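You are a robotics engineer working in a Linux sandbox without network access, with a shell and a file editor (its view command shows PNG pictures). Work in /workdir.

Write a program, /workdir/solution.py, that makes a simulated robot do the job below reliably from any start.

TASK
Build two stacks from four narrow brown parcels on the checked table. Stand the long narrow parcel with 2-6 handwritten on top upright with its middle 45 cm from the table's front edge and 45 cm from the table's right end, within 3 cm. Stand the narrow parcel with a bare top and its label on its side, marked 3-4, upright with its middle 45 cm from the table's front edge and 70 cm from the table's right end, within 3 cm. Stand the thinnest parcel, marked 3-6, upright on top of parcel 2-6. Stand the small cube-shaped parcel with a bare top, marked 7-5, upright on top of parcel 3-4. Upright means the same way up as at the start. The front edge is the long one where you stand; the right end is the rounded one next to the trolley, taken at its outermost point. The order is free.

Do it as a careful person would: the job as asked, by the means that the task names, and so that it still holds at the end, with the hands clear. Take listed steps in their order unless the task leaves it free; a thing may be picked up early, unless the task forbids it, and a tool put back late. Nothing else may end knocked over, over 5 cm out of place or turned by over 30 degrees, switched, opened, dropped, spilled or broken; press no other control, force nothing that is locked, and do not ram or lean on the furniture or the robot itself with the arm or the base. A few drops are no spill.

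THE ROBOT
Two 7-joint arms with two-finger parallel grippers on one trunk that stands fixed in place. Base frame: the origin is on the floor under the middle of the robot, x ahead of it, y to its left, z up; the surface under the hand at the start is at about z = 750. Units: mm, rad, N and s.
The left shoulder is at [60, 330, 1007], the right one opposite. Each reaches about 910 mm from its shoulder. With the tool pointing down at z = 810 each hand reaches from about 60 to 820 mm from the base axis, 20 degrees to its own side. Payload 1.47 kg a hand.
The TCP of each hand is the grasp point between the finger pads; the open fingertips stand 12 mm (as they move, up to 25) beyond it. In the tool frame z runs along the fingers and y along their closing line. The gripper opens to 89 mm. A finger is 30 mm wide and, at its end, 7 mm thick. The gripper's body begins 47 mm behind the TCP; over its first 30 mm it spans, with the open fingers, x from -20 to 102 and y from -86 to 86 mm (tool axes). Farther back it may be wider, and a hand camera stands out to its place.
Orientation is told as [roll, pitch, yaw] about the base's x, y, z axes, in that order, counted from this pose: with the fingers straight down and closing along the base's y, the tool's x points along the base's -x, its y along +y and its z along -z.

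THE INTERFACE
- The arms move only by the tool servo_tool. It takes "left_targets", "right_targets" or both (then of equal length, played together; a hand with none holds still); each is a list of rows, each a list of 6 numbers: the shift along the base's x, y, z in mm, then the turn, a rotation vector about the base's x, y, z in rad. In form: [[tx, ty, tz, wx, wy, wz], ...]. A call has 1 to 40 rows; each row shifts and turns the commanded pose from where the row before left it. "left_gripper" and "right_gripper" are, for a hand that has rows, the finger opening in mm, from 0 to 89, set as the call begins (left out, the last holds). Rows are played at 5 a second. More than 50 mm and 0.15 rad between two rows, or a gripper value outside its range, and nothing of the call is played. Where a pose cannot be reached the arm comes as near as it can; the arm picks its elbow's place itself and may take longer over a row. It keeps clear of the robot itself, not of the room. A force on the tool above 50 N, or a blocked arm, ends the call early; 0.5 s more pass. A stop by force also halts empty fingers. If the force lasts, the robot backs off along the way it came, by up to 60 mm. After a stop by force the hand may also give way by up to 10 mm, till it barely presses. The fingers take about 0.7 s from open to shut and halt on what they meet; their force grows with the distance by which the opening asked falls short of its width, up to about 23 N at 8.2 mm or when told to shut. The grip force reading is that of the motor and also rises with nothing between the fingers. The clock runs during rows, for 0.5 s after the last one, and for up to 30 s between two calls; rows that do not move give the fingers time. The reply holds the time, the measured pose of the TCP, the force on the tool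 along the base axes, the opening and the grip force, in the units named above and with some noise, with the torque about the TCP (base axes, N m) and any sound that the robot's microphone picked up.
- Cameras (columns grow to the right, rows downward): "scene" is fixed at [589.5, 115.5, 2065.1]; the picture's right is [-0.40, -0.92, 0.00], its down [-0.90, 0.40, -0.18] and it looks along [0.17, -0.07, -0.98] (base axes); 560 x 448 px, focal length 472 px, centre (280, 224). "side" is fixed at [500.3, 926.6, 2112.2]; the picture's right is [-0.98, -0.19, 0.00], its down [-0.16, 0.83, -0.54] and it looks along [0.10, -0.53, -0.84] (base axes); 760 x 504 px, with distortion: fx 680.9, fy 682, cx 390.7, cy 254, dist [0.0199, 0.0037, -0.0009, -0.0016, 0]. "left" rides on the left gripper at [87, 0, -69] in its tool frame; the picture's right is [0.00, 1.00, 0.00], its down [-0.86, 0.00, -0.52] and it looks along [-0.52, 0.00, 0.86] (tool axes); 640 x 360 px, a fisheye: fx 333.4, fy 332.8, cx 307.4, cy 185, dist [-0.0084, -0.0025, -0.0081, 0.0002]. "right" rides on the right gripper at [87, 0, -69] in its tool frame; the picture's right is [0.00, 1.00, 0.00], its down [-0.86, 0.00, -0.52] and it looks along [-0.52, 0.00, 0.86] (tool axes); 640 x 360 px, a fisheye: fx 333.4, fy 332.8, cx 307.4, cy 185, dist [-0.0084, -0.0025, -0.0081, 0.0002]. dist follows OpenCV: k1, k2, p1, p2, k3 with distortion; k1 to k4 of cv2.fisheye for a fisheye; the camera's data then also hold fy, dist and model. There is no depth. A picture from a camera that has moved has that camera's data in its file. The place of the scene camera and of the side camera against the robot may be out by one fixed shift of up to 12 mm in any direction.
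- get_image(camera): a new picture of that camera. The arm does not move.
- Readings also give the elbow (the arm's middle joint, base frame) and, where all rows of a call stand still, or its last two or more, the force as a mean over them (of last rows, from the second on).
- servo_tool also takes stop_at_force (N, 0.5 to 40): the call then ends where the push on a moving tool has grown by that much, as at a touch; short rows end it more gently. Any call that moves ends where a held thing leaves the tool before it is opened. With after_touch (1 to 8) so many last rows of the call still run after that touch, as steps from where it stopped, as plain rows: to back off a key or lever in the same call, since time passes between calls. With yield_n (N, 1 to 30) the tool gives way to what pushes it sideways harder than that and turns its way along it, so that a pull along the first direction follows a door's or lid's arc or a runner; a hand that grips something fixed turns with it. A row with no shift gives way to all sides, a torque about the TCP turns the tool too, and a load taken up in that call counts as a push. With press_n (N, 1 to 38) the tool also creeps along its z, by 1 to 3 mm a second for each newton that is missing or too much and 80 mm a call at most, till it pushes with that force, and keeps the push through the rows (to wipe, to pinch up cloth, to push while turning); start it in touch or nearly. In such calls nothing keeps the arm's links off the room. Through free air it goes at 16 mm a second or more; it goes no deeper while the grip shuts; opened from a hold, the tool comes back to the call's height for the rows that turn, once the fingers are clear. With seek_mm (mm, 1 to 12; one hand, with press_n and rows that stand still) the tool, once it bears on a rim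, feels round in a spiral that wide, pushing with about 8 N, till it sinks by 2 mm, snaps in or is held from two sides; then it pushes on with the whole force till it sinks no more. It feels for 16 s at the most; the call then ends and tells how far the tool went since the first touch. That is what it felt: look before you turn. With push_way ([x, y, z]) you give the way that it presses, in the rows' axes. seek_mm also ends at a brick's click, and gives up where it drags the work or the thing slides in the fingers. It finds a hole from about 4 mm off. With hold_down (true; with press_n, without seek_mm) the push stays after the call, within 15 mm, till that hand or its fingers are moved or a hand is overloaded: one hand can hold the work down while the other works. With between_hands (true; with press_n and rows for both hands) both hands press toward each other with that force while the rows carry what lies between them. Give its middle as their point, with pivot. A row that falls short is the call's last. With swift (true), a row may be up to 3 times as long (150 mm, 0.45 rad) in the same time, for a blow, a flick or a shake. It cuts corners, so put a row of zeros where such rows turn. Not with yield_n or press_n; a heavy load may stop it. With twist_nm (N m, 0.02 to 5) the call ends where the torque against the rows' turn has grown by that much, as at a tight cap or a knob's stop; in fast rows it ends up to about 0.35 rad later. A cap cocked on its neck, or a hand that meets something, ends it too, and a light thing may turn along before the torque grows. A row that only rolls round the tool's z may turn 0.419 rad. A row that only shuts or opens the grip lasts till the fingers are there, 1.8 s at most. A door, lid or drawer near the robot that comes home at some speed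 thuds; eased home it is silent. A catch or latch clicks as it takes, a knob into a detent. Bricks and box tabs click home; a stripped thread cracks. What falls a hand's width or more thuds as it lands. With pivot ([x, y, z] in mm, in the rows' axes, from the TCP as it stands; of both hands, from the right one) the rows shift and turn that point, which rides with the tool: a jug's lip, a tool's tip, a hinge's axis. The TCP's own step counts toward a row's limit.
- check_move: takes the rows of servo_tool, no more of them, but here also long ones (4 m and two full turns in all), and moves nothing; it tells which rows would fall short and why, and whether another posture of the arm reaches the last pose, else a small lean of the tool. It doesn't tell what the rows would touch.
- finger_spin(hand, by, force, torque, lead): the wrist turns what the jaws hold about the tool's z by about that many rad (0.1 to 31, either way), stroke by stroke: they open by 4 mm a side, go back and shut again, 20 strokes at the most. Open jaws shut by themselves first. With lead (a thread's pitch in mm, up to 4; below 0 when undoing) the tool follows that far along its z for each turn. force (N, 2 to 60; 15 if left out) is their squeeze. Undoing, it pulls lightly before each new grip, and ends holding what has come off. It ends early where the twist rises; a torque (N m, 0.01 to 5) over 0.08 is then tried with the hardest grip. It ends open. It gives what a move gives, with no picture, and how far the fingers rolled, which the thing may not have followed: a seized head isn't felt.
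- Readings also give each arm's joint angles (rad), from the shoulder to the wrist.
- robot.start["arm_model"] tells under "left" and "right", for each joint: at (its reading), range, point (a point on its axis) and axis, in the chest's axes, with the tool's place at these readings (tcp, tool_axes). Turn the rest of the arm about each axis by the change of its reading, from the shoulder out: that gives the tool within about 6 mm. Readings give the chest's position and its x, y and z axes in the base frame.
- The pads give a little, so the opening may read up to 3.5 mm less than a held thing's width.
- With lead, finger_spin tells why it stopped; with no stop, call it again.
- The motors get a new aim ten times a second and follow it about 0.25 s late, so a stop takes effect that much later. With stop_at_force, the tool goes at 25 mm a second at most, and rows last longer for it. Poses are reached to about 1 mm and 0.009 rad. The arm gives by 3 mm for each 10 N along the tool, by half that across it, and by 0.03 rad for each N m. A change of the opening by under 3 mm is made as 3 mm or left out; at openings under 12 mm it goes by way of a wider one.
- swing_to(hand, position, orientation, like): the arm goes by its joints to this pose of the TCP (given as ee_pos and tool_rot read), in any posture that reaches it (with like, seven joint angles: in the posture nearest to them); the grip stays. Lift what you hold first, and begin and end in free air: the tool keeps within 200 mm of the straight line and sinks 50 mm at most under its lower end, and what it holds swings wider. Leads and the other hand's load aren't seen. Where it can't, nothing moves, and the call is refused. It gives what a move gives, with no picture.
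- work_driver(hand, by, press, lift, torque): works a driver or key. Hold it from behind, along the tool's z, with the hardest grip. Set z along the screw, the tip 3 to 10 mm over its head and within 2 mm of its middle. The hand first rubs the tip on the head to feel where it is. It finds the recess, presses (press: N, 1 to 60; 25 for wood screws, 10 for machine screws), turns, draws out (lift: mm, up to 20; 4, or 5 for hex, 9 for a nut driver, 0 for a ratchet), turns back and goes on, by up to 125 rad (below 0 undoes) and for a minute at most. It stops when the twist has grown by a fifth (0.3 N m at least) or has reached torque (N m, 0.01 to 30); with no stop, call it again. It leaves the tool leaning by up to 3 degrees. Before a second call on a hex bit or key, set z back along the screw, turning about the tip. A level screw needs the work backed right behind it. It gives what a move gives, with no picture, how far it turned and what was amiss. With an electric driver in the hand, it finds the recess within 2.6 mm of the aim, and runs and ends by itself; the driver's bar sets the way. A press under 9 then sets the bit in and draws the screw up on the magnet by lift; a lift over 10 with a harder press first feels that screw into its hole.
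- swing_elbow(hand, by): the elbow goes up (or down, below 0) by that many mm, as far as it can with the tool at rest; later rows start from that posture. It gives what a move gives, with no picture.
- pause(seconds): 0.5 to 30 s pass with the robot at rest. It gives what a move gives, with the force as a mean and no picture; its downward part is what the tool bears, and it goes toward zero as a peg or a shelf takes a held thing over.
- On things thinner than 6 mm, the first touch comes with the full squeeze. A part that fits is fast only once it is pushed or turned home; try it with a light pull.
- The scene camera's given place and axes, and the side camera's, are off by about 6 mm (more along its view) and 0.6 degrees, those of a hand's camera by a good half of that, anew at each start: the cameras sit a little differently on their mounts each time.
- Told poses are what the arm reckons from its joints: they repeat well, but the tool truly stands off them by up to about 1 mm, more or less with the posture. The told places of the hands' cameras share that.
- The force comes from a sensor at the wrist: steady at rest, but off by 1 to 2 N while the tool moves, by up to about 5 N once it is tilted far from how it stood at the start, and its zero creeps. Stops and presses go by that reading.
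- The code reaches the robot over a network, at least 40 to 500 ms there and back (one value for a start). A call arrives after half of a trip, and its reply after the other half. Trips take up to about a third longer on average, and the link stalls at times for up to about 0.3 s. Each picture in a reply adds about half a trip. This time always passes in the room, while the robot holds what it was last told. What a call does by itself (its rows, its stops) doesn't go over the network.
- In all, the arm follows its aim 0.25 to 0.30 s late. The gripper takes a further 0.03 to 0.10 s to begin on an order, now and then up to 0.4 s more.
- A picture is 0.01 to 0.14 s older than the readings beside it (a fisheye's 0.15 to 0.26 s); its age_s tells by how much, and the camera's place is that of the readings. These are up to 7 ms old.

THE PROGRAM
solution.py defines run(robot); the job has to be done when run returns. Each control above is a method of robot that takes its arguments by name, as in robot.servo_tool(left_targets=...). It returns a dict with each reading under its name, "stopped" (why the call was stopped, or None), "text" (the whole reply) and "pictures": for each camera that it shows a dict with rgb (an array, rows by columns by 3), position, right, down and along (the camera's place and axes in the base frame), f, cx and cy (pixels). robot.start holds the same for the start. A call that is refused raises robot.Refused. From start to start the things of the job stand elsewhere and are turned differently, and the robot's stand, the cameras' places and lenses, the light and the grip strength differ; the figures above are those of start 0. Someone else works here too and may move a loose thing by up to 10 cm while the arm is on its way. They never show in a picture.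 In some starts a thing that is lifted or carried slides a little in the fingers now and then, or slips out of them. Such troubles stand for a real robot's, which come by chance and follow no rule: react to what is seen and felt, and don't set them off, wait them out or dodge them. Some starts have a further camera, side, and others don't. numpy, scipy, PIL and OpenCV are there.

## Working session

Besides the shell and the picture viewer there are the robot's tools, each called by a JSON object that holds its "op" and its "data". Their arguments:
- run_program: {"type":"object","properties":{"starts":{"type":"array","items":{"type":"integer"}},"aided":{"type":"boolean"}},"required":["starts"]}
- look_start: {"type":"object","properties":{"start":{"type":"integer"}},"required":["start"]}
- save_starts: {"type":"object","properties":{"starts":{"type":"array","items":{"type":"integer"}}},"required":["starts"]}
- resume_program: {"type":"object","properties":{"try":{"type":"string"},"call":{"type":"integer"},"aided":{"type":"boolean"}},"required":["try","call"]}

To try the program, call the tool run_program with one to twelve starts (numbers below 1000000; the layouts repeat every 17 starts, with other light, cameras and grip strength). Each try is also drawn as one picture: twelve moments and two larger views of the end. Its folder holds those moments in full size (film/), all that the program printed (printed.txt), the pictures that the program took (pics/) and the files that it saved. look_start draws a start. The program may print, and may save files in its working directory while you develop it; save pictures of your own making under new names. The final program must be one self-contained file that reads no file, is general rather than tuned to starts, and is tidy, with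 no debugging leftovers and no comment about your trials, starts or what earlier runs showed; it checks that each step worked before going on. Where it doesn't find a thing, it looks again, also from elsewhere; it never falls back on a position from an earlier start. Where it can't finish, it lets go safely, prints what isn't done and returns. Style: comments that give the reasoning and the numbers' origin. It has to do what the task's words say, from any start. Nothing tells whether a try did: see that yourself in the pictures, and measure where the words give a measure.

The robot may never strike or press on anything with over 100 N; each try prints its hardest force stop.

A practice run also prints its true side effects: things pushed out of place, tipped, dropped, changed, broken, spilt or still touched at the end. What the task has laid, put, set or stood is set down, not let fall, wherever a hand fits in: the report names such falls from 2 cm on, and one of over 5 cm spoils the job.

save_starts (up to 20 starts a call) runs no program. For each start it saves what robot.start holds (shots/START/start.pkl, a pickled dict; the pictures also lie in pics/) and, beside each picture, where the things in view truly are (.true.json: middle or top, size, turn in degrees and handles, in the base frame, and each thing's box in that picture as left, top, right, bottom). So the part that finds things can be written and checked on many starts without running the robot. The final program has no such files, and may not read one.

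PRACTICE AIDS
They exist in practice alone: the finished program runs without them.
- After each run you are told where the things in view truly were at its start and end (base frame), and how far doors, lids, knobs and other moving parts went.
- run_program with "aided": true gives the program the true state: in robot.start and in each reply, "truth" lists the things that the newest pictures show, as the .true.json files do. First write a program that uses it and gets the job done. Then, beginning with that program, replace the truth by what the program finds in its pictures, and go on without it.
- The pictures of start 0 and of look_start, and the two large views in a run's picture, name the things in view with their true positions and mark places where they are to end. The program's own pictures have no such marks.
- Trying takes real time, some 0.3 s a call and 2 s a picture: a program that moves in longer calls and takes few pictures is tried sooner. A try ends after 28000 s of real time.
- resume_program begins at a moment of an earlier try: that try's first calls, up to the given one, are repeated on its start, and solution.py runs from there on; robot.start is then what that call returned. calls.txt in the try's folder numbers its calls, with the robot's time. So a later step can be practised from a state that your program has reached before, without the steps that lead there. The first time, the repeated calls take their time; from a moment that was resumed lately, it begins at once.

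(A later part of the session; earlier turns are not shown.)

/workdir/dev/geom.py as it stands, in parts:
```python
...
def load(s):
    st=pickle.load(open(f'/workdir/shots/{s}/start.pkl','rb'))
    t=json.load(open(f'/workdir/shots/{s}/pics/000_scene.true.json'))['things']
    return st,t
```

View /tmp/s.png

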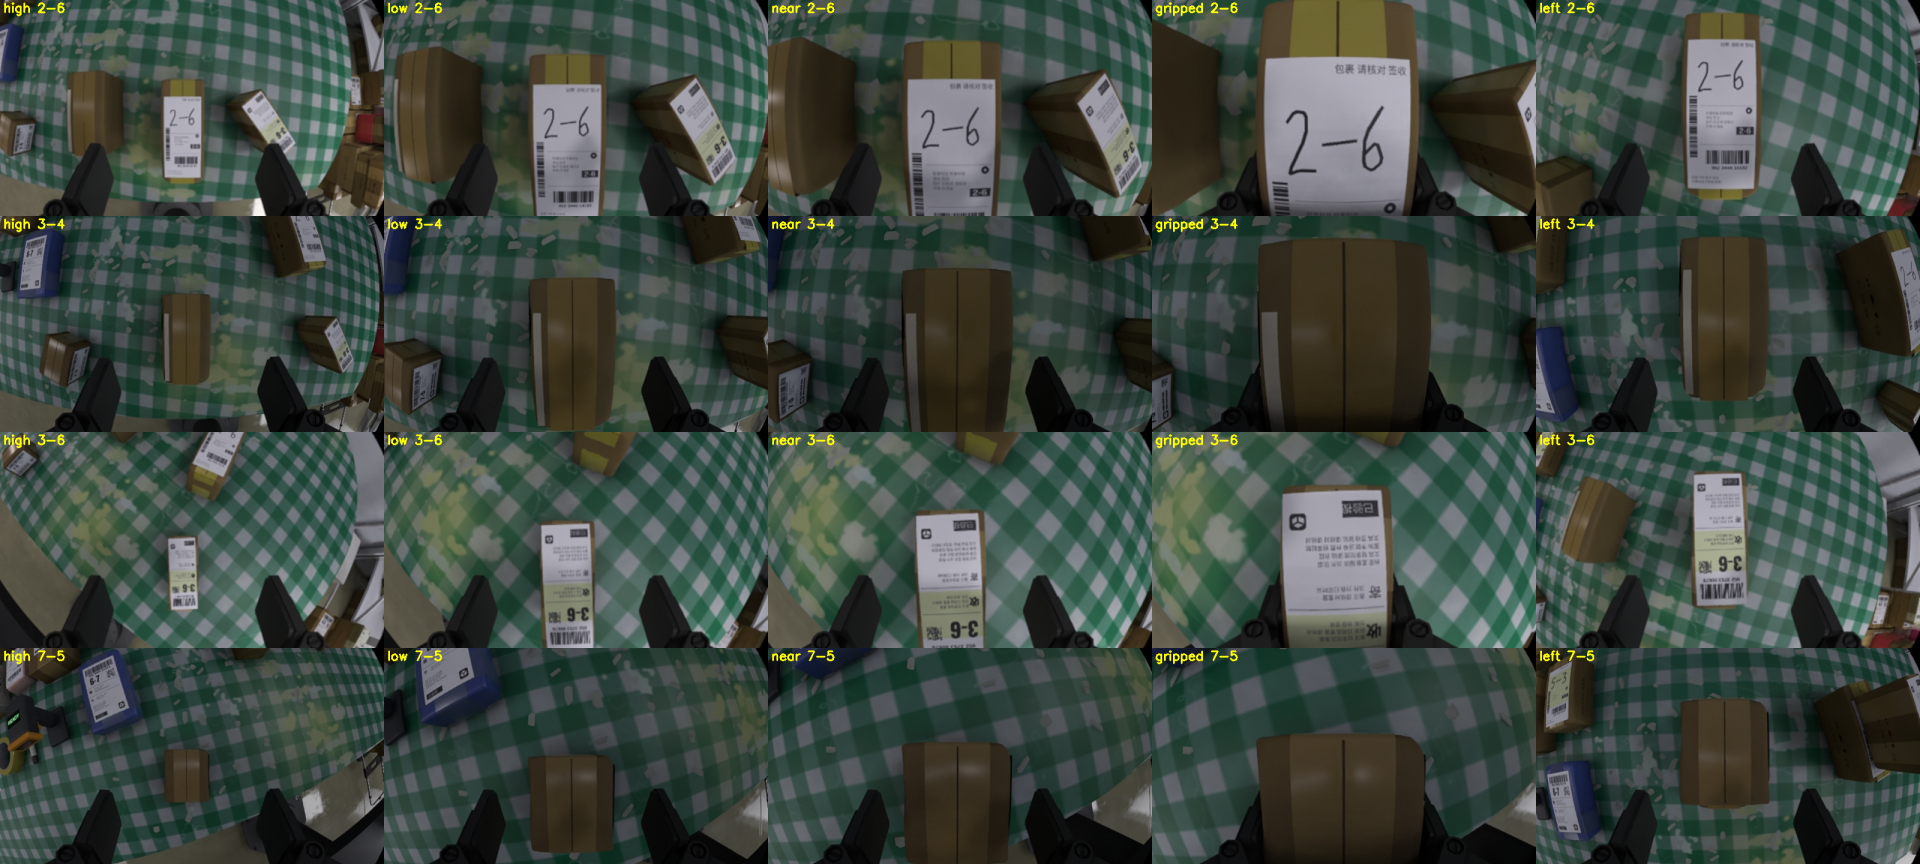

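{"op": "run_program", "data": {"starts": [0,1,2,3,5,6,7,8], "aided": true}}

```text
start 0: the program ran to its end; ended at 143 s after 98 calls; force stops 0; side effects: none; picture: runs/005_start0/film.png
truly, at the start (base frame, mm): parcel middle [584.0, -19.0, 810.0], turned -90.0 degrees; sorting table top [960.0, 60.0, 750.0], turned -90.0 degrees; parcel middle [565.0, 239.0, 810.0], turned -90.0 degrees; parcel middle [568.0, -224.0, 810.0], turned -43.0 degrees; parcel middle [599.0, 379.0, 795.0], turned -33.0 degrees
truly, at the end (base frame, mm): parcel middle [811.0, -100.0, 810.0], turned -78.0 degrees; sorting table top [960.0, 60.0, 750.0], turned -90.0 degrees; parcel middle [800.0, 150.0, 810.0], turned -99.0 degrees; parcel middle [813.0, -99.0, 930.0], turned 12.0 degrees; parcel middle [618.0, 400.0, 795.0], turned -34.0 degrees
truly, parts that move: scanner trigger slides from 0 (shut) to 5 (open) mm: -0 at the start, -0 to -0 on the way, -0 at the end
.73, -0.337, 1.194, 1.129] []
 112.8 move       left [598.5, 379.0, 910.3] [0.002, 0.347, -2.147] F [-0.3, 0.1, 0.3] T [-0.03, -0.03, -0.03] w 89.0 0.1 None [-0.272, 0.185, 0.281, 2.056, -0.497, 0.771, 1.33] []
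   truth 7-5 [599.0, 379.0, 795.0] -33.0 0
 114.8 move       left [598.9, 379.0, 870.0] [0.0, 0.355, -2.149] F [-0.3, -0.4, 0.6] T [0.03, -0.02, -0.01] w 89.0 0.1 None [-0.253, 0.253, 0.253, 2.089, -0.579, 0.688, 1.412] []
 118.6 down       left [598.7, 378.8, 807.9] [0.002, 0.346, -2.147] F [-0.4, 0.0, 0.5] T [-0.02, -0.04, -0.03] w 89.0 0.1 None [-0.218, 0.379, 0.195, 2.103, -0.695, 0.567, 1.525] []
 120.8 grip       left [599.5, 379.1, 810.0] [0.002, 0.344, -2.148] F [-0.1, 0.1, 3.6] T [-0.09, -0.01, -0.04] w 79.7 22.3 None [-0.22, 0.377, 0.199, 2.101, -0.688, 0.571, 1.518] []
 122.7 lift       left [598.6, 378.9, 826.1] [-0.009, 0.352, -2.143] F [-0.3, -0.2, -0.8] T [0.02, -0.03, -0.03] w 79.4 22.0 None [-0.218, 0.342, 0.206, 2.098, -0.661, 0.613, 1.501] []
 124.0 weigh      left [598.7, 378.8, 826.0] [-0.009, 0.352, -2.143] F [-0.5, 0.0, -0.6] T [0.0, -0.08, -0.03] w 79.4 21.8 None [-0.216, 0.344, 0.206, 2.096, -0.661, 0.614, 1.501] []
   truth 7-5 [599.0, 379.0, 811.0] -33.0 1
 126.7 move       left [598.2, 379.3, 948.0] [0.002, 0.349, -2.15] F [0.1, 0.2, 0.6] T [-0.04, 0.01, -0.01] w 0.0 2.8 stopped in row 7 (left hand): the held thing left the tool; the commanded pose is now the measured one [-0.246, 0.131, 0.258, 2.012, -0.436, 0.853, 1.264] []
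 130.9 move       left [799.8, 150.5, 947.5] [0.0, 0.346, 2.974] F [-0.3, 0.1, 0.2] T [-0.01, -0.01, 0.0] w 0.0 16.4 None [0.009, 0.899, 0.473, 0.944, -0.463, 1.033, 0.26] []
   truth 7-5 [618.0, 400.0, 795.0] -34.0 0
 134.1 set        left [799.9, 149.7, 917.6] [0.0, 0.354, 2.974] F [0.0, 0.0, 0.6] T [0.01, 0.03, -0.01] w 0.0 16.1 None [-0.003, 0.904, 0.461, 1.025, -0.473, 0.942, 0.281] []
   truth 7-5 [618.0, 400.0, 795.0] -34.0 0
 136.9 grip       left [799.8, 149.6, 917.9] [0.002, 0.354, 2.974] F [0.2, 0.0, 0.2] T [0.01, 0.04, -0.01] w 89.0 0.1 None [-0.003, 0.904, 0.461, 1.025, -0.473, 0.942, 0.281] []
 139.1 move       left [772.6, 154.6, 1013.2] [0.002, 0.354, 2.974] F [0.0, 0.0, 0.1] T [0.01, 0.0, -0.01] w 89.0 0.1 None [-0.052, 0.745, 0.539, 1.038, -0.452, 1.098, 0.271] []
   truth 7-5 [618.0, 400.0, 795.0] -34.0 0
 142.9 move       left [450.3, 329.4, 1129.4] [-0.002, 0.499, 3.14] F [0.4, 0.0, 0.1] T [0.0, 0.07, -0.01] w 89.0 0.1 None [-0.396, -0.714, 0.279, 2.346, 0.293, 1.004, -0.236] []

start 1: the program ran to its end; ended at 114 s after 98 calls; force stops 0; side effects: parcel near front was dropped, not set down; picture: runs/005_start1/film.png
truly, at the start (base frame, mm): parcel middle [496.0, -4.0, 810.0], turned -90.0 degrees; sorting table top [910.0, 60.0, 750.0], turned -90.0 degrees; parcel middle [544.0, 192.0, 810.0], turned -90.0 degrees; parcel middle [530.0, -287.0, 810.0], turned 180.0 degrees; parcel middle [485.0, 365.0, 795.0], turned -106.0 degrees
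truly, at the end (base frame, mm): parcel middle [744.0, -42.0, 810.0], turned -77.0 degrees; sorting table top [910.0, 60.0, 750.0], turned -90.0 degrees; parcel middle [762.0, 149.0, 810.0], turned -100.0 degrees; parcel middle [721.0, -112.0, 810.0], turned -167.0 degrees; parcel middle [763.0, 148.0, 915.0], turned -100.0 degrees
truly, parts that move: scanner trigger slides from 0 (shut) to 5 (open) mm: -0 at the start, -0 to -0 on the way, -0 at the end
[0.0, 0.347, 2.857] F [-0.1, 0.2, -0.6] T [-0.04, -0.04, -0.02] w 88.7 0.1 None [0.077, -0.257, -0.197, 2.594, 0.182, 0.487, -0.555] []
   truth 7-5 [485.0, 365.0, 795.0] -106.0 0
  90.7 move       left [485.1, 365.6, 869.4] [-0.002, 0.349, 2.866] F [0.1, -0.2, -0.9] T [0.02, -0.02, 0.0] w 88.7 0.1 None [0.12, -0.155, -0.225, 2.639, 0.278, 0.342, -0.63] []
  93.8 down       left [484.7, 364.1, 808.1] [-0.002, 0.349, 2.866] F [0.0, 0.0, -0.7] T [-0.02, -0.01, -0.01] w 88.7 0.0 None [0.202, 0.047, -0.225, 2.634, 0.714, 0.168, -0.986] []
  95.5 grip       left [485.3, 364.2, 810.4] [-0.003, 0.351, 2.857] F [-0.9, 0.8, 4.7] T [-0.09, 0.11, -0.05] w 79.6 25.7 None [0.201, 0.04, -0.229, 2.634, 0.695, 0.173, -0.977] []
  96.9 lift       left [484.5, 365.4, 825.2] [0.002, 0.346, 2.868] F [-0.2, 0.3, -2.1] T [-0.06, -0.05, -0.03] w 79.2 25.6 None [0.19, -0.017, -0.25, 2.646, 0.534, 0.215, -0.84] []
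  97.9 weigh      left [484.5, 365.0, 825.5] [0.002, 0.346, 2.868] F [0.0, 0.2, -1.8] T [-0.05, -0.02, -0.03] w 79.2 25.8 None [0.19, -0.017, -0.25, 2.646, 0.529, 0.215, -0.834] []
   truth 7-5 [485.0, 365.0, 810.0] -105.0 0
 100.1 move       left [485.3, 365.0, 948.4] [0.0, 0.352, 2.866] F [0.1, 0.2, -1.8] T [-0.04, -0.01, -0.03] w 78.8 26.3 None [0.059, -0.332, -0.183, 2.543, 0.134, 0.604, -0.499] []
 104.3 move       left [762.2, 148.7, 948.5] [0.005, 0.352, 2.96] F [0.1, 0.4, -1.6] T [-0.06, -0.01, -0.04] w 78.8 26.2 None [0.283, 0.661, -0.035, 1.279, 0.0, 0.848, 0.077] []
   truth 7-5 [763.0, 149.0, 930.0] -100.0 0
 106.5 set        left [762.6, 148.5, 932.7] [0.0, 0.347, 2.958] F [-0.3, 0.4, -0.4] T [-0.08, -0.03, -0.03] w 78.8 26.1 stopped in row 7 (left hand): the force on the tool changed by as much as was asked; the commanded pose now lies on the row's line, as far along as the tool got [0.284, 0.681, -0.037, 1.292, -0.005, 0.824, 0.079] []
   truth 7-5 [763.0, 148.0, 915.0] -100.0 1
 108.2 grip       left [762.4, 149.2, 932.8] [0.0, 0.347, 2.958] F [-0.2, 0.1, -0.6] T [-0.03, -0.04, -0.01] w 88.7 0.0 None [0.283, 0.677, -0.037, 1.297, -0.005, 0.822, 0.079] []
 110.2 move       left [736.3, 154.1, 1028.1] [0.0, 0.347, 2.958] F [-0.3, 0.0, -1.3] T [-0.01, -0.08, -0.02] w 88.7 0.0 None [0.286, 0.525, -0.035, 1.267, -0.01, 1.004, 0.08] []
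   truth 7-5 [763.0, 148.0, 915.0] -100.0 0
 113.5 move       left [448.7, 329.9, 1130.0] [-0.004, 0.503, -3.142] F [0.3, 0.1, -1.5] T [-0.01, -0.05, -0.04] w 88.7 0.1 None [0.166, -0.693, -0.115, 2.356, -0.127, 0.976, 0.103] []

start 2: the program ran to its end; ended at 114 s after 98 calls; force stops 1, the hardest at 61 N; side effects: none; picture: runs/005_start2/film.png
truly, at the start (base frame, mm): parcel middle [527.0, -69.0, 810.0], turned -90.0 degrees; sorting table top [910.0, 60.0, 750.0], turned -90.0 degrees; parcel middle [506.0, 214.0, 810.0], turned -90.0 degrees; parcel middle [512.0, -201.0, 810.0], turned 171.0 degrees; parcel middle [496.0, 370.0, 795.0], turned 131.0 degrees
truly, at the end (base frame, mm): parcel middle [454.0, -32.0, 810.0], turned -93.0 degrees; sorting table top [910.0, 60.0, 750.0], turned -90.0 degrees; parcel middle [761.0, 149.0, 810.0], turned -100.0 degrees; parcel middle [456.0, -32.0, 930.0], turned -155.0 degrees; parcel middle [761.0, 149.0, 915.0], turned 80.0 degrees
truly, parts that move: scanner trigger slides from 0 (shut) to 5 (open) mm: -0 at the start, -0 to -0 on the way, -0 at the end
 910.1] [0.003, 0.344, -2.43] F [-0.2, 0.4, 0.5] T [-0.08, 0.0, -0.03] w 88.7 0.2 None [-0.456, -0.209, 0.428, 2.519, -0.239, 0.557, 0.874] []
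   truth 7-5 [496.0, 370.0, 795.0] 131.0 0
  91.3 move       left [496.5, 369.8, 870.1] [0.004, 0.356, -2.42] F [-0.1, 0.2, 0.9] T [-0.07, 0.01, -0.02] w 88.7 0.1 None [-0.51, -0.108, 0.469, 2.552, -0.41, 0.438, 1.035] []
  94.6 down       left [495.9, 369.6, 807.7] [-0.008, 0.351, -2.433] F [-0.1, 0.6, 0.9] T [-0.11, 0.02, -0.02] w 88.7 0.1 None [-0.531, 0.099, 0.438, 2.534, -0.833, 0.333, 1.379] []
  96.5 grip       left [496.3, 370.0, 810.1] [-0.003, 0.345, -2.432] F [-0.8, -0.8, 5.4] T [-0.09, 0.08, 0.01] w 79.9 25.7 None [-0.538, 0.091, 0.445, 2.536, -0.796, 0.333, 1.346] []
  97.8 lift       left [495.2, 370.6, 825.2] [-0.003, 0.344, -2.431] F [0.0, 0.4, -0.3] T [-0.09, 0.04, -0.02] w 79.6 25.1 None [-0.543, 0.035, 0.464, 2.55, -0.675, 0.353, 1.244] []
  98.9 weigh      left [495.6, 370.6, 825.5] [-0.004, 0.345, -2.431] F [-0.1, 0.1, -0.4] T [-0.04, 0.01, -0.01] w 79.2 25.2 None [-0.541, 0.035, 0.463, 2.55, -0.675, 0.354, 1.244] []
   truth 7-5 [496.0, 371.0, 810.0] 131.0 0
 101.0 move       left [495.9, 369.2, 948.5] [0.003, 0.354, -2.419] F [-0.1, 0.5, -0.3] T [-0.11, 0.01, -0.03] w 79.2 24.1 None [-0.471, -0.286, 0.449, 2.464, -0.164, 0.667, 0.815] []
 105.2 move       left [761.4, 150.9, 947.9] [0.004, 0.352, 2.967] F [0.1, 0.5, 0.0] T [-0.05, 0.06, -0.02] w 79.2 24.3 None [-0.117, 0.731, 0.565, 1.271, -0.504, 0.909, 0.333] []
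   truth 7-5 [762.0, 150.0, 932.0] 80.0 1
 107.5 set        left [760.4, 149.5, 931.2] [0.0, 0.349, 2.964] F [0.3, 0.1, 0.9] T [0.0, 0.08, -0.01] w 79.2 24.4 stopped in row 8 (left hand): the force on the tool changed by as much as was asked; the commanded pose now lies on the row's line, as far along as the tool got [-0.133, 0.754, 0.588, 1.292, -0.546, 0.887, 0.361] []
   truth 7-5 [761.0, 149.0, 915.0] 80.0 1
 109.2 grip       left [760.4, 149.5, 931.2] [-0.002, 0.349, 2.964] F [-0.3, 0.6, 0.9] T [-0.09, -0.01, -0.02] w 88.7 0.0 None [-0.133, 0.754, 0.588, 1.292, -0.546, 0.887, 0.361] []
 111.2 move       left [733.9, 153.8, 1027.1] [0.0, 0.349, 2.965] F [0.0, 0.3, 0.7] T [-0.05, 0.02, -0.02] w 88.7 0.0 None [-0.166, 0.593, 0.635, 1.272, -0.452, 1.049, 0.311] []
   truth 7-5 [761.0, 149.0, 915.0] 80.0 0
 114.4 move       left [448.3, 330.0, 1129.1] [0.004, 0.499, 3.14] F [-0.5, 0.2, 0.8] T [-0.03, 0.01, -0.02] w 88.7 0.1 None [-0.452, -0.731, 0.312, 2.347, 0.34, 1.019, -0.276] []

start 3: the program ran to its end; ended at 125 s after 98 calls; force stops 1, the hardest at 59 N; side effects: none; picture: runs/005_start3/film.png
truly, at the start (base frame, mm): parcel middle [612.0, -127.0, 810.0], turned -90.0 degrees; sorting table top [960.0, 10.0, 750.0], turned -90.0 degrees; parcel middle [539.0, 135.0, 810.0], turned -90.0 degrees; parcel middle [584.0, -287.0, 810.0], turned -24.0 degrees; parcel middle [597.0, 269.0, 795.0], turned 174.0 degrees
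truly, at the end (base frame, mm): parcel middle [810.0, -149.0, 810.0], turned -80.0 degrees; sorting table top [960.0, 10.0, 750.0], turned -90.0 degrees; parcel middle [474.0, 92.0, 810.0], turned -88.0 degrees; parcel middle [811.0, -149.0, 930.0], turned 9.0 degrees; parcel middle [475.0, 91.0, 915.0], turned -111.0 degrees
truly, parts that move: scanner trigger slides from 0 (shut) to 5 (open) mm: -0 at the start, -0 to -0 on the way, -0 at the end
]
 101.7 move       left [596.3, 268.9, 910.1] [0.003, 0.348, 1.472] F [0.0, -0.3, -0.1] T [0.05, 0.0, -0.01] w 88.8 0.0 None [0.101, 0.319, -0.133, 1.819, 0.436, 1.096, -1.916] []
   truth 7-5 [597.0, 269.0, 795.0] 174.0 0
 103.1 move       left [597.5, 269.4, 870.3] [0.0, 0.347, 1.47] F [0.4, -0.4, 0.4] T [0.07, 0.04, -0.01] w 88.8 0.0 None [0.094, 0.374, -0.119, 1.861, 0.464, 1.004, -1.96] []
 106.5 down       left [597.1, 267.8, 807.5] [0.0, 0.347, 1.461] F [0.2, -0.4, 0.3] T [0.06, 0.03, -0.02] w 88.8 0.0 None [0.08, 0.478, -0.087, 1.895, 0.51, 0.876, -2.032] []
 108.4 grip       left [597.8, 268.6, 810.7] [-0.004, 0.344, 1.461] F [-0.3, -0.2, 4.7] T [0.29, -0.02, 0.03] w 78.8 26.0 None [0.08, 0.473, -0.089, 1.895, 0.506, 0.878, -2.026] []
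 109.8 lift       left [595.6, 268.6, 824.7] [0.0, 0.353, 1.462] F [0.0, -0.3, -0.9] T [0.03, 0.0, 0.0] w 78.4 24.2 None [0.075, 0.445, -0.089, 1.894, 0.499, 0.911, -2.016] []
 111.0 weigh      left [595.8, 268.5, 825.0] [0.0, 0.353, 1.462] F [0.1, -0.3, -1.0] T [0.03, 0.02, -0.01] w 78.4 24.2 None [0.075, 0.445, -0.089, 1.894, 0.499, 0.911, -2.016] []
   truth 7-5 [596.0, 268.0, 809.0] 174.0 1
 113.2 move       left [597.4, 270.0, 948.3] [-0.002, 0.351, 1.471] F [0.1, -0.1, -1.1] T [0.0, 0.01, -0.01] w 78.0 23.2 None [0.068, 0.279, -0.105, 1.765, 0.408, 1.176, -1.876] []
 116.1 move       left [474.0, 91.9, 946.3] [0.002, 0.352, 2.77] F [0.4, 0.4, -1.1] T [-0.02, 0.06, -0.02] w 78.0 22.9 None [0.258, -0.164, 0.276, 2.4, -0.023, 0.552, 0.185] []
   truth 7-5 [474.0, 91.0, 931.0] -111.0 1
 118.4 set        left [474.4, 91.1, 931.2] [0.0, 0.351, 2.778] F [-0.2, -0.1, 0.6] T [0.07, 0.09, 0.02] w 78.0 22.6 stopped in row 7 (left hand): the force on the tool changed by as much as was asked; the commanded pose now lies on the row's line, as far along as the tool got [0.251, -0.134, 0.284, 2.417, -0.049, 0.51, 0.216] []
   truth 7-5 [474.0, 91.0, 915.0] -111.0 0
 120.2 grip       left [474.4, 91.1, 931.2] [-0.002, 0.351, 2.778] F [0.0, -0.2, 0.2] T [0.04, 0.01, 0.01] w 88.8 0.2 None [0.251, -0.134, 0.284, 2.417, -0.049, 0.51, 0.216] []
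 122.3 move       left [448.3, 101.0, 1026.9] [-0.002, 0.351, 2.778] F [0.0, 0.0, 0.1] T [0.01, 0.0, 0.0] w 88.8 0.1 None [0.284, -0.353, 0.25, 2.328, 0.037, 0.81, 0.15] []
   truth 7-5 [475.0, 91.0, 915.0] -111.0 0
 125.0 move       left [449.4, 329.9, 1130.2] [0.0, 0.497, 3.136] F [0.0, -0.4, 0.2] T [0.05, 0.02, 0.02] w 88.8 0.0 None [0.065, -0.681, -0.047, 2.351, -0.045, 0.974, 0.033] []

start 5: the program ran to its end; ended at 164 s after 98 calls; force stops 0; side effects: none; picture: runs/005_start5/film.png
truly, at the start (base frame, mm): parcel middle [540.0, 32.0, 810.0], turned -90.0 degrees; sorting table top [960.0, 110.0, 750.0], turned -90.0 degrees; parcel middle [598.0, 229.0, 810.0], turned -90.0 degrees; parcel middle [599.0, -143.0, 810.0], turned -140.0 degrees; parcel middle [566.0, 436.0, 795.0], turned -37.0 degrees
truly, at the end (base frame, mm): parcel middle [811.0, -49.0, 810.0], turned -76.0 degrees; sorting table top [960.0, 110.0, 750.0], turned -90.0 degrees; parcel middle [811.0, 201.0, 810.0], turned -97.0 degrees; parcel middle [810.0, -49.0, 930.0], turned -165.0 degrees; parcel middle [812.0, 200.0, 915.0], turned -97.0 degrees
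truly, parts that move: scanner trigger slides from 0 (shut) to 5 (open) mm: -0 at the start, -0 to -0 on the way, -0 at the end
-0.002, 0.351, -2.22] F [-0.3, 0.3, -0.2] T [-0.04, -0.05, -0.02] w 88.7 0.1 None [-0.211, 0.077, 0.077, 2.204, -0.424, 0.651, 1.098] []
   truth 7-5 [566.0, 436.0, 795.0] -37.0 0
 132.7 move       left [566.0, 435.9, 869.1] [-0.002, 0.351, -2.222] F [-0.4, 0.6, -0.1] T [-0.08, -0.06, -0.03] w 88.7 0.1 None [-0.208, 0.154, 0.059, 2.238, -0.496, 0.55, 1.169] []
 136.8 down       left [565.9, 435.5, 808.3] [0.007, 0.344, -2.211] F [-0.4, 0.4, -0.3] T [-0.05, -0.06, -0.01] w 88.7 0.2 None [-0.178, 0.29, 0.003, 2.255, -0.614, 0.407, 1.3] []
 139.5 grip       left [566.2, 435.3, 811.1] [0.009, 0.342, -2.211] F [-2.8, 0.1, 5.5] T [-0.09, 0.06, -0.03] w 79.2 25.9 None [-0.182, 0.284, 0.009, 2.253, -0.604, 0.412, 1.29] []
 141.7 lift       left [565.9, 436.4, 824.2] [0.002, 0.349, -2.213] F [-0.4, 0.4, -1.5] T [-0.03, -0.06, -0.02] w 79.2 25.3 None [-0.183, 0.251, 0.016, 2.253, -0.586, 0.443, 1.269] []
 143.1 weigh      left [566.1, 436.4, 824.1] [0.002, 0.349, -2.213] F [-0.3, 0.5, -1.4] T [-0.05, -0.05, -0.02] w 79.2 25.0 None [-0.183, 0.251, 0.014, 2.253, -0.586, 0.443, 1.269] []
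   truth 7-5 [567.0, 437.0, 808.0] -37.0 1
 146.3 move       left [565.8, 435.3, 948.7] [-0.005, 0.354, -2.215] F [-0.6, 0.4, -1.3] T [-0.04, -0.08, -0.03] w 79.2 25.0 None [-0.185, 0.021, 0.061, 2.157, -0.38, 0.752, 1.056] []
 150.7 move       left [810.6, 200.9, 947.5] [-0.002, 0.352, 3.018] F [0.1, 1.1, -0.5] T [-0.15, 0.03, -0.08] w 79.2 24.4 None [0.014, 0.867, 0.312, 0.965, -0.309, 0.993, 0.178] []
   truth 7-5 [812.0, 200.0, 931.0] -97.0 1
 153.9 set        left [810.9, 201.1, 931.3] [0.005, 0.34, 3.021] F [-0.1, 1.3, 1.9] T [-0.19, 0.17, -0.09] w 79.2 24.7 stopped in row 9 (left hand): the force on the tool changed by as much as was asked; the commanded pose now lies on the row's line, as far along as the tool got [0.01, 0.887, 0.309, 0.974, -0.302, 0.976, 0.178] []
   truth 7-5 [812.0, 200.0, 915.0] -97.0 0
 156.5 grip       left [810.4, 201.1, 931.3] [0.005, 0.347, 3.02] F [-0.1, 1.0, 0.4] T [-0.14, 0.0, -0.07] w 88.4 0.0 None [0.007, 0.874, 0.311, 0.997, -0.304, 0.956, 0.18] []
 159.0 move       left [783.0, 204.0, 1026.3] [-0.001, 0.344, 3.018] F [0.0, 1.0, 0.2] T [-0.14, 0.02, -0.08] w 88.4 0.1 None [0.005, 0.726, 0.321, 0.974, -0.269, 1.131, 0.162] []
   truth 7-5 [812.0, 200.0, 915.0] -97.0 0
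 163.3 move       left [450.4, 331.0, 1129.7] [0.0, 0.504, -3.136] F [0.0, 1.1, -0.1] T [-0.15, 0.01, -0.12] w 88.4 0.0 None [-0.234, -0.693, 0.166, 2.354, 0.171, 0.976, -0.134] []

start 6: the program ran to its end; ended at 118 s after 98 calls; force stops 0; side effects: none; picture: runs/005_start6/film.png
truly, at the start (base frame, mm): parcel middle [569.0, -156.0, 810.0], turned -90.0 degrees; sorting table top [960.0, 60.0, 750.0], turned -90.0 degrees; parcel middle [575.0, 163.0, 810.0], turned -90.0 degrees; parcel middle [580.0, -276.0, 810.0], turned 147.0 degrees; parcel middle [526.0, 338.0, 795.0], turned -129.0 degrees
truly, at the end (base frame, mm): parcel middle [811.0, -100.0, 810.0], turned -78.0 degrees; sorting table top [960.0, 60.0, 750.0], turned -90.0 degrees; parcel middle [811.0, 150.0, 810.0], turned -100.0 degrees; parcel middle [811.0, -100.0, 930.0], turned -168.0 degrees; parcel middle [812.0, 150.0, 915.0], turned -99.0 degrees
truly, parts that move: scanner trigger slides from 0 (shut) to 5 (open) mm: -0 at the start, -0 to -0 on the way, -0 at the end
2, 909.3] [-0.002, 0.351, 2.463] F [-1.1, 0.3, 0.6] T [-0.04, -0.13, 0.02] w 88.8 0.1 None [0.272, -0.089, -0.358, 2.4, 0.374, 0.602, -1.054] []
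   truth 7-5 [526.0, 338.0, 795.0] -129.0 0
  94.0 move       left [526.3, 338.0, 869.9] [0.002, 0.348, 2.461] F [-0.6, 0.2, 0.5] T [-0.01, -0.07, 0.01] w 88.8 0.0 None [0.284, 0.003, -0.358, 2.424, 0.499, 0.513, -1.168] []
  97.2 down       left [525.8, 338.1, 808.3] [0.002, 0.348, 2.461] F [-0.5, 0.0, 0.4] T [0.0, -0.03, 0.01] w 88.8 0.0 None [0.258, 0.171, -0.295, 2.426, 0.787, 0.391, -1.417] []
  99.3 grip       left [526.3, 338.5, 810.7] [0.0, 0.346, 2.465] F [-2.4, -0.4, 5.1] T [0.04, 0.03, 0.01] w 79.2 27.6 None [0.262, 0.166, -0.3, 2.426, 0.775, 0.393, -1.401] []
 100.6 lift       left [526.1, 337.1, 825.3] [0.002, 0.345, 2.456] F [-0.5, 0.3, -0.6] T [-0.04, -0.06, 0.0] w 79.2 27.0 None [0.271, 0.122, -0.318, 2.429, 0.696, 0.421, -1.34] []
 101.6 weigh      left [526.2, 337.3, 825.1] [0.002, 0.345, 2.458] F [-0.5, 0.3, -0.7] T [-0.05, -0.06, 0.0] w 79.2 26.9 None [0.271, 0.124, -0.318, 2.429, 0.698, 0.421, -1.342] []
   truth 7-5 [527.0, 337.0, 810.0] -129.0 0
 103.7 move       left [525.6, 338.0, 947.4] [-0.002, 0.354, 2.456] F [-0.6, 0.1, -0.3] T [0.01, -0.06, 0.02] w 79.2 26.3 None [0.241, -0.157, -0.333, 2.353, 0.304, 0.705, -0.991] []
 107.9 move       left [812.1, 150.8, 948.2] [-0.007, 0.352, 2.978] F [-0.1, 0.2, -0.5] T [-0.03, 0.01, -0.01] w 78.8 26.2 None [0.379, 0.946, -0.305, 0.822, 0.248, 1.049, -0.01] []
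   truth 7-5 [813.0, 151.0, 933.0] -99.0 1
 110.2 set        left [811.8, 150.2, 930.7] [0.002, 0.348, 2.979] F [-0.5, 0.1, 0.5] T [-0.01, 0.04, 0.0] w 78.8 26.3 stopped in row 8 (left hand): the force on the tool changed by as much as was asked; the commanded pose now lies on the row's line, as far along as the tool got [0.379, 0.951, -0.297, 0.862, 0.253, 1.009, -0.016] []
   truth 7-5 [812.0, 150.0, 915.0] -99.0 0
 111.9 grip       left [811.8, 150.3, 930.7] [0.002, 0.348, 2.979] F [-0.1, 0.3, 0.5] T [-0.04, 0.03, -0.01] w 88.4 0.0 None [0.379, 0.951, -0.297, 0.864, 0.253, 1.009, -0.016] []
 114.0 move       left [784.8, 154.8, 1026.0] [0.002, 0.348, 2.979] F [-0.3, 0.2, 0.5] T [-0.03, 0.0, -0.02] w 88.4 0.0 None [0.389, 0.798, -0.307, 0.853, 0.222, 1.166, -0.003] []
   truth 7-5 [812.0, 150.0, 915.0] -99.0 0
 117.7 move       left [450.4, 330.3, 1129.1] [0.002, 0.498, -3.142] F [-0.5, 0.4, 0.0] T [-0.05, -0.06, -0.03] w 88.4 0.0 None [0.443, -0.721, -0.311, 2.34, -0.325, 1.014, 0.258] []

start 7: the program ran to its end; ended at 119 s after 98 calls; force stops 0; side effects: none; picture: runs/005_start7/film.png
truly, at the start (base frame, mm): parcel middle [612.0, -24.0, 810.0], turned -90.0 degrees; sorting table top [960.0, 60.0, 750.0], turned -90.0 degrees; parcel middle [590.0, 141.0, 810.0], turned -90.0 degrees; parcel middle [568.0, -244.0, 810.0], turned -60.0 degrees; parcel middle [579.0, 423.0, 795.0], turned 32.0 degrees
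truly, at the end (base frame, mm): parcel middle [811.0, -100.0, 810.0], turned -78.0 degrees; sorting table top [960.0, 60.0, 750.0], turned -90.0 degrees; parcel middle [812.0, 150.0, 810.0], turned -99.0 degrees; parcel middle [812.0, -99.0, 930.0], turned 11.0 degrees; parcel middle [813.0, 151.0, 915.0], turned 81.0 degrees
truly, parts that move: scanner trigger slides from 0 (shut) to 5 (open) mm: -0 at the start, -0 to -0 on the way, -0 at the end
9.0, 423.4, 910.4] [0.004, 0.351, 2.134] F [-0.1, 0.0, 0.4] T [-0.01, 0.01, 0.01] w 88.8 0.0 None [0.218, 0.227, -0.548, 2.004, 0.579, 0.939, -1.669] []
   truth 7-5 [579.0, 423.0, 795.0] 32.0 0
  95.8 move       left [579.3, 422.3, 870.0] [-0.007, 0.349, 2.129] F [-0.2, 0.0, 0.4] T [-0.01, 0.0, 0.01] w 88.8 0.1 None [0.201, 0.288, -0.517, 2.047, 0.654, 0.848, -1.744] []
  99.1 down       left [579.3, 423.0, 808.1] [0.005, 0.351, 2.133] F [-0.1, 0.1, 0.1] T [-0.03, 0.01, 0.01] w 88.8 0.1 None [0.18, 0.428, -0.487, 2.053, 0.808, 0.777, -1.88] []
 100.8 grip       left [579.9, 423.8, 810.9] [0.003, 0.349, 2.134] F [-2.3, 0.5, 5.7] T [-0.05, 0.12, -0.03] w 79.2 27.7 None [0.183, 0.422, -0.49, 2.053, 0.801, 0.778, -1.873] []
 102.0 lift       left [578.4, 421.6, 824.7] [0.004, 0.349, 2.126] F [-0.2, 0.0, -0.8] T [-0.03, -0.01, 0.0] w 79.2 26.7 None [0.194, 0.387, -0.501, 2.058, 0.764, 0.798, -1.847] []
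 103.1 weigh      left [578.5, 421.9, 824.7] [0.004, 0.349, 2.126] F [-0.2, 0.1, -0.7] T [-0.03, 0.0, 0.01] w 78.8 26.7 None [0.194, 0.387, -0.501, 2.056, 0.764, 0.798, -1.847] []
   truth 7-5 [579.0, 421.0, 809.0] 32.0 0
 105.2 move       left [579.5, 423.8, 947.8] [0.0, 0.349, 2.126] F [0.2, -0.2, -0.7] T [0.01, 0.03, -0.01] w 78.8 26.0 None [0.227, 0.173, -0.562, 1.958, 0.515, 1.016, -1.611] []
 109.5 move       left [811.7, 150.2, 947.4] [-0.005, 0.349, 2.981] F [-0.2, 0.5, -1.4] T [-0.1, -0.02, -0.04] w 78.8 25.8 None [0.478, 0.99, -0.555, 0.806, 0.485, 1.087, -0.084] []
   truth 7-5 [813.0, 151.0, 931.0] 81.0 0
 111.8 set        left [811.3, 150.3, 931.4] [-0.005, 0.349, 2.979] F [0.0, 0.3, -0.6] T [-0.08, 0.04, -0.03] w 78.8 25.7 stopped in row 8 (left hand): the force on the tool changed by as much as was asked; the commanded pose now lies on the row's line, as far along as the tool got [0.489, 0.99, -0.548, 0.857, 0.487, 1.042, -0.094] []
   truth 7-5 [813.0, 151.0, 915.0] 81.0 0
 113.5 grip       left [811.4, 150.5, 931.4] [-0.005, 0.349, 2.981] F [-0.2, 0.3, 0.2] T [-0.07, 0.0, -0.03] w 88.8 0.2 None [0.489, 0.988, -0.548, 0.859, 0.487, 1.042, -0.094] []
 115.5 move       left [784.0, 155.0, 1026.0] [-0.005, 0.349, 2.979] F [0.0, 0.1, -0.6] T [-0.05, -0.01, -0.02] w 88.8 0.0 None [0.508, 0.831, -0.567, 0.859, 0.429, 1.19, -0.075] []
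   truth 7-5 [813.0, 151.0, 915.0] 81.0 0
 119.0 move       left [448.8, 329.6, 1129.4] [0.007, 0.503, 3.14] F [0.1, 0.3, 0.1] T [-0.09, 0.05, -0.05] w 88.8 0.0 None [0.714, -0.805, -0.475, 2.332, -0.529, 1.091, 0.422] []

start 8: the program ran to its end; ended at 121 s after 98 calls; force stops 1, the hardest at 62 N; side effects: none; picture: runs/005_start8/film.png
truly, at the start (base frame, mm): parcel middle [610.0, -171.0, 810.0], turned -90.0 degrees; sorting table top [960.0, 10.0, 750.0], turned -90.0 degrees; parcel middle [614.0, 88.0, 810.0], turned -90.0 degrees; parcel middle [598.0, -340.0, 810.0], turned -15.0 degrees; parcel middle [585.0, 339.0, 795.0], turned -179.0 degrees
truly, at the end (base frame, mm): parcel middle [754.0, -115.0, 810.0], turned -78.0 degrees; sorting table top [960.0, 10.0, 750.0], turned -90.0 degrees; parcel middle [811.0, 100.0, 810.0], turned -102.0 degrees; parcel middle [755.0, -115.0, 930.0], turned 12.0 degrees; parcel middle [813.0, 99.0, 915.0], turned -102.0 degrees
truly, parts that move: scanner trigger slides from 0 (shut) to 5 (open) mm: -0 at the start, -0 to -0 on the way, -0 at the end
4, 338.9, 910.1] [-0.003, 0.393, 1.588] F [0.2, -0.2, -0.2] T [0.02, 0.02, -0.01] w 88.8 0.2 None [0.4, 0.342, -0.639, 1.861, 0.642, 1.173, -2.08] []
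   truth 7-5 [585.0, 339.0, 795.0] -179.0 0
  96.3 move       left [584.7, 338.8, 869.8] [0.002, 0.393, 1.586] F [0.0, -0.4, -0.4] T [0.03, 0.0, 0.0] w 88.8 0.0 None [0.375, 0.401, -0.604, 1.897, 0.695, 1.105, -2.14] []
  99.4 down       left [584.6, 339.4, 809.5] [0.0, 0.393, 1.586] F [0.0, -0.2, -0.4] T [0.0, -0.01, 0.0] w 88.8 0.1 None [0.353, 0.515, -0.571, 1.925, 0.805, 1.014, -2.243] []
 101.1 grip       left [584.9, 339.9, 812.0] [-0.002, 0.391, 1.588] F [-0.6, 0.5, 4.2] T [0.22, 0.2, -0.03] w 79.2 27.4 None [0.356, 0.51, -0.572, 1.927, 0.799, 1.012, -2.238] []
 102.4 lift       left [584.4, 338.3, 826.2] [-0.003, 0.396, 1.587] F [0.0, -0.3, -1.6] T [0.01, 0.0, 0.0] w 79.2 27.0 None [0.361, 0.478, -0.579, 1.925, 0.777, 1.033, -2.217] []
 103.4 weigh      left [584.4, 338.2, 826.2] [-0.003, 0.396, 1.587] F [0.0, -0.4, -1.4] T [0.03, 0.0, 0.0] w 79.2 27.1 None [0.361, 0.478, -0.579, 1.925, 0.777, 1.033, -2.217] []
   truth 7-5 [585.0, 337.0, 809.0] -179.0 0
 105.5 move       left [584.9, 339.2, 950.4] [0.007, 0.389, 1.592] F [0.2, -0.3, -0.7] T [0.04, 0.04, -0.02] w 79.2 26.6 None [0.377, 0.291, -0.621, 1.799, 0.579, 1.257, -2.009] []
 110.3 move       left [811.2, 100.7, 947.7] [-0.002, 0.396, 2.93] F [-0.1, 0.1, -1.0] T [-0.01, -0.03, -0.02] w 79.2 26.0 None [0.592, 1.056, -0.733, 0.771, 0.67, 1.077, -0.12] []
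   truth 7-5 [813.0, 100.0, 931.0] -102.0 1
 112.7 set        left [810.6, 99.1, 932.1] [-0.002, 0.393, 2.932] F [-0.1, 0.3, -0.2] T [-0.01, 0.0, -0.02] w 78.8 26.3 stopped in row 8 (left hand): the force on the tool changed by as much as was asked; the commanded pose now lies on the row's line, as far along as the tool got [0.602, 1.063, -0.724, 0.806, 0.67, 1.044, -0.126] []
   truth 7-5 [813.0, 99.0, 915.0] -102.0 0
 114.4 grip       left [811.5, 99.6, 932.1] [-0.002, 0.393, 2.932] F [-0.1, 0.0, -0.3] T [0.0, -0.04, -0.02] w 88.8 0.2 None [0.597, 1.066, -0.723, 0.796, 0.67, 1.049, -0.124] []
 116.3 move       left [781.4, 105.8, 1026.0] [-0.002, 0.393, 2.932] F [-0.2, 0.5, -0.4] T [-0.06, -0.05, -0.05] w 88.8 0.0 None [0.648, 0.883, -0.752, 0.857, 0.597, 1.168, -0.113] []
   truth 7-5 [813.0, 99.0, 915.0] -102.0 0
 120.6 move       left [450.2, 328.7, 1129.5] [0.0, 0.502, -3.14] F [-0.3, -0.2, -0.1] T [0.01, -0.04, -0.02] w 88.8 0.1 None [0.948, -0.895, -0.585, 2.309, -0.709, 1.199, 0.571] []
```

```bash
cd /workdir; cat > dev/events.py <<'E'
import pickle,sys,numpy as np
SZ={'2-6':(170,70,120),'3-4':(149,79,120),'3-6':(122,48,120),'7-5':(94,81,90)}
def nm(t):
    for k,v in SZ.items():
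        if t['name']=='parcel' and sorted(t['size'])==sorted(v): return k
for d in sys.argv[1:]:
    log=pickle.load(open(d+'/log.pkl','rb')); last={}
    print('==',d)
    for e in log:
        for t in e['truth']:
            n=nm(t)
            if not n: continue
            c=np.array(t['centre'])
            cur=e['tag'].split()[-1]; st=e['tag'].split()[0]
            if n in last and (np.linalg.norm(c-last[n][0])>4 or abs(t['yaw']-last[n][1])>3) and not(cur==n and st in('lifted','over','set')):
                print('  ',e['tag'],e['cam'],n,last[n],'->',c,t['yaw'],t['tilt'])
            last[n]=(c,t['yaw'])
E
python3 dev/events.py runs/004_start4 runs/005*; grep -h -B1 -A2 "stopped" runs/005_start{0,1,2,3,8}/printed.txt | grep -v "changed by as much" | grep stopped | cut -c1-330; sed -n 8,16p runs/005_start1/printed.txt | cut -c1-150
```

```text
== runs/004_start4
   low 7-5 left 7-5 (array([590., 406., 795.]), 69.0) -> [535. 427. 795.] 69.0 0
   low 7-5 scene 7-5 (array([535., 427., 795.]), 69.0) -> [529. 429. 795.] 68.0 0
== runs/005_start0
== runs/005_start1
   gripped 3-6 right 3-6 (array([ 530., -287.,  810.]), 180.0) -> [ 530. -288.  810.] -180.0 0
   over 3-6 right 2-6 (array([ 736., -105.,  810.]), -78.0) -> [744. -42. 810.] -77.0 0
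   left 3-6 right 3-6 (array([ 737., -105.,  899.]), -167.0) -> [ 721. -112.  810.] -167.0 0
== runs/005_start2
   near 2-6 right 2-6 (array([527., -69., 810.]), -90.0) -> [473. -43. 810.] -92.0 0
   around 2-6 right 2-6 (array([473., -43., 810.]), -92.0) -> [459. -37. 810.] -92.0 0
   gripped 2-6 right 2-6 (array([459., -37., 810.]), -92.0) -> [464. -33. 809.] -94.0 0
== runs/005_start3
   near 3-4 left 3-4 (array([539., 135., 810.]), -90.0) -> [478. 116. 810.] -89.0 0
   gripped 3-4 left 3-4 (array([478., 116., 810.]), -89.0) -> [481. 100. 809.] -93.0 0
== runs/005_start5
== runs/005_start6
== runs/005_start7
== runs/005_start8
   near 2-6 right 2-6 (array([ 610., -171.,  810.]), -90.0) -> [ 552. -122.  810.] -89.0 0
   gripped 2-6 right 2-6 (array([ 551., -121.,  810.]), -89.0) -> [ 558. -130.  809.] -93.0 0
   left 2-6 right 2-6 (array([ 755., -120.,  810.]), -80.0) -> [ 754. -115.  810.] -78.0 0
 126.7 move       left [598.2, 379.3, 948.0] [0.002, 0.349, -2.15] F [0.1, 0.2, 0.6] T [-0.04, 0.01, -0.01] w 0.0 2.8 stopped in row 7 (left hand): the held thing left the tool; the commanded pose is now the measured one [-0.246, 0.131, 0.258, 2.012, -0.436, 0.853, 1.264] []
  17.2 lift       right [531.2, -67.8, 896.7] [-0.004, 0.361, -3.141] F [-4.1, -2.2, 9.5] T [-0.07, 0.11, 0.02] w 0.0 22.5 stopped in row 5 (right hand): the force on the tool passed its limit at 61 N (the readings are from after the stop); the commanded pose is now the measured one [0.356, 0.143, 0.192, 2.189, -0.415, 0.536, 0.
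  20.4 move       right [663.7, -69.3, 863.2] [-0.004, 0.351, 3.138] F [0.2, 0.3, 0.0] T [-0.03, 0.03, -0.03] w 0.0 22.3 stopped in row 8 (right hand): the held thing left the tool; the commanded pose is now the measured one [0.304, 0.545, 0.154, 1.714, -0.396, 0.599, 0.719] []
  48.9 lift       left [545.1, 133.3, 896.7] [0.01, 0.374, -3.136] F [-2.1, 1.2, 6.8] T [0.03, 0.1, -0.02] w 0.0 21.7 stopped in row 5 (left hand): the force on the tool passed its limit at 59 N (the readings are from after the stop); the commanded pose is now the measured one [0.086, 0.084, 0.323, 2.285, -0.375, 0.456, 0.719] [
  52.2 move       left [666.5, 135.8, 869.8] [0.002, 0.358, -3.14] F [0.0, -0.2, 0.1] T [0.02, 0.01, 0.02] w 0.0 23.0 stopped in row 7 (left hand): the held thing left the tool; the commanded pose is now the measured one [0.093, 0.475, 0.262, 1.827, -0.435, 0.55, 0.646] []
  18.2 lift       right [613.8, -170.5, 896.9] [-0.007, 0.365, 3.138] F [-3.1, -1.1, 6.4] T [-0.05, 0.03, 0.03] w 0.0 20.9 stopped in row 5 (right hand): the force on the tool passed its limit at 62 N (the readings are from after the stop); the commanded pose is now the measured one [0.265, 0.23, 0.033, 2.093, -0.232, 0.478, 0.4
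  22.1 move       right [758.8, -166.9, 897.3] [-0.018, 0.393, 3.136] F [-2.8, -0.7, 5.9] T [-0.04, 0.11, 0.02] w 0.0 20.7 stopped in row 8 (right hand): the arm was blocked (hand on something outside); the commanded pose is now the measured one [0.208, 0.66, 0.049, 1.45, -0.175, 0.654, 0.36] []
  23.9 move       right [816.8, -148.4, 897.4] [-0.009, 0.398, -2.978] F [-2.6, -1.1, 5.3] T [-0.05, 0.05, 0.01] w 0.0 21.5 stopped in row 4 (right hand): the arm was blocked (hand on something outside); the commanded pose is now the measured one [0.175, 0.923, 0.12, 1.007, -0.152, 0.822, 0.145] []
  16.5 grip       right [496.7, -3.9, 839.2] [0.007, 0.352, -3.138] F [-0.2, -0.3, 2.6] T [-0.01, -0.05, -0.08] w 71.2 27.3 None [0.239, 0.323, 0.459,
  17.9 lift       right [495.8, -3.6, 856.1] [0.0, 0.347, -3.141] F [0.0, 0.1, -2.4] T [-0.01, -0.02, -0.03] w 71.2 26.8 None [0.218, 0.284, 0.485, 2.
  18.9 weigh      right [495.8, -3.7, 856.2] [0.0, 0.347, -3.141] F [0.2, 0.1, -2.5] T [-0.01, -0.01, -0.03] w 70.9 27.3 None [0.218, 0.283, 0.485, 2.
   truth 2-6 [495.0, -3.0, 827.0] -90.0 0
  21.9 move       right [700.2, -4.4, 857.6] [-0.004, 0.349, 3.138] F [-1.0, 0.0, 0.9] T [-0.09, -0.04, -0.01] w 68.4 26.4 None [0.215, 0.808, 0.426, 
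  23.6 move       right [760.2, -99.6, 857.5] [-0.005, 0.353, -2.925] F [0.1, 0.2, 1.2] T [-0.08, 0.3, 0.03] w 68.4 27.0 None [-0.014, 0.874, 0.508, 1
   truth 2-6 [736.0, -105.0, 810.0] -78.0 0
  24.9 set        right [760.1, -99.7, 857.5] [-0.005, 0.353, -2.925] F [0.1, 0.1, 0.6] T [-0.08, 0.03, 0.05] w 68.4 26.5 stopped in row 3 (right hand
   truth 2-6 [736.0, -105.0, 810.0] -78.0 0
```

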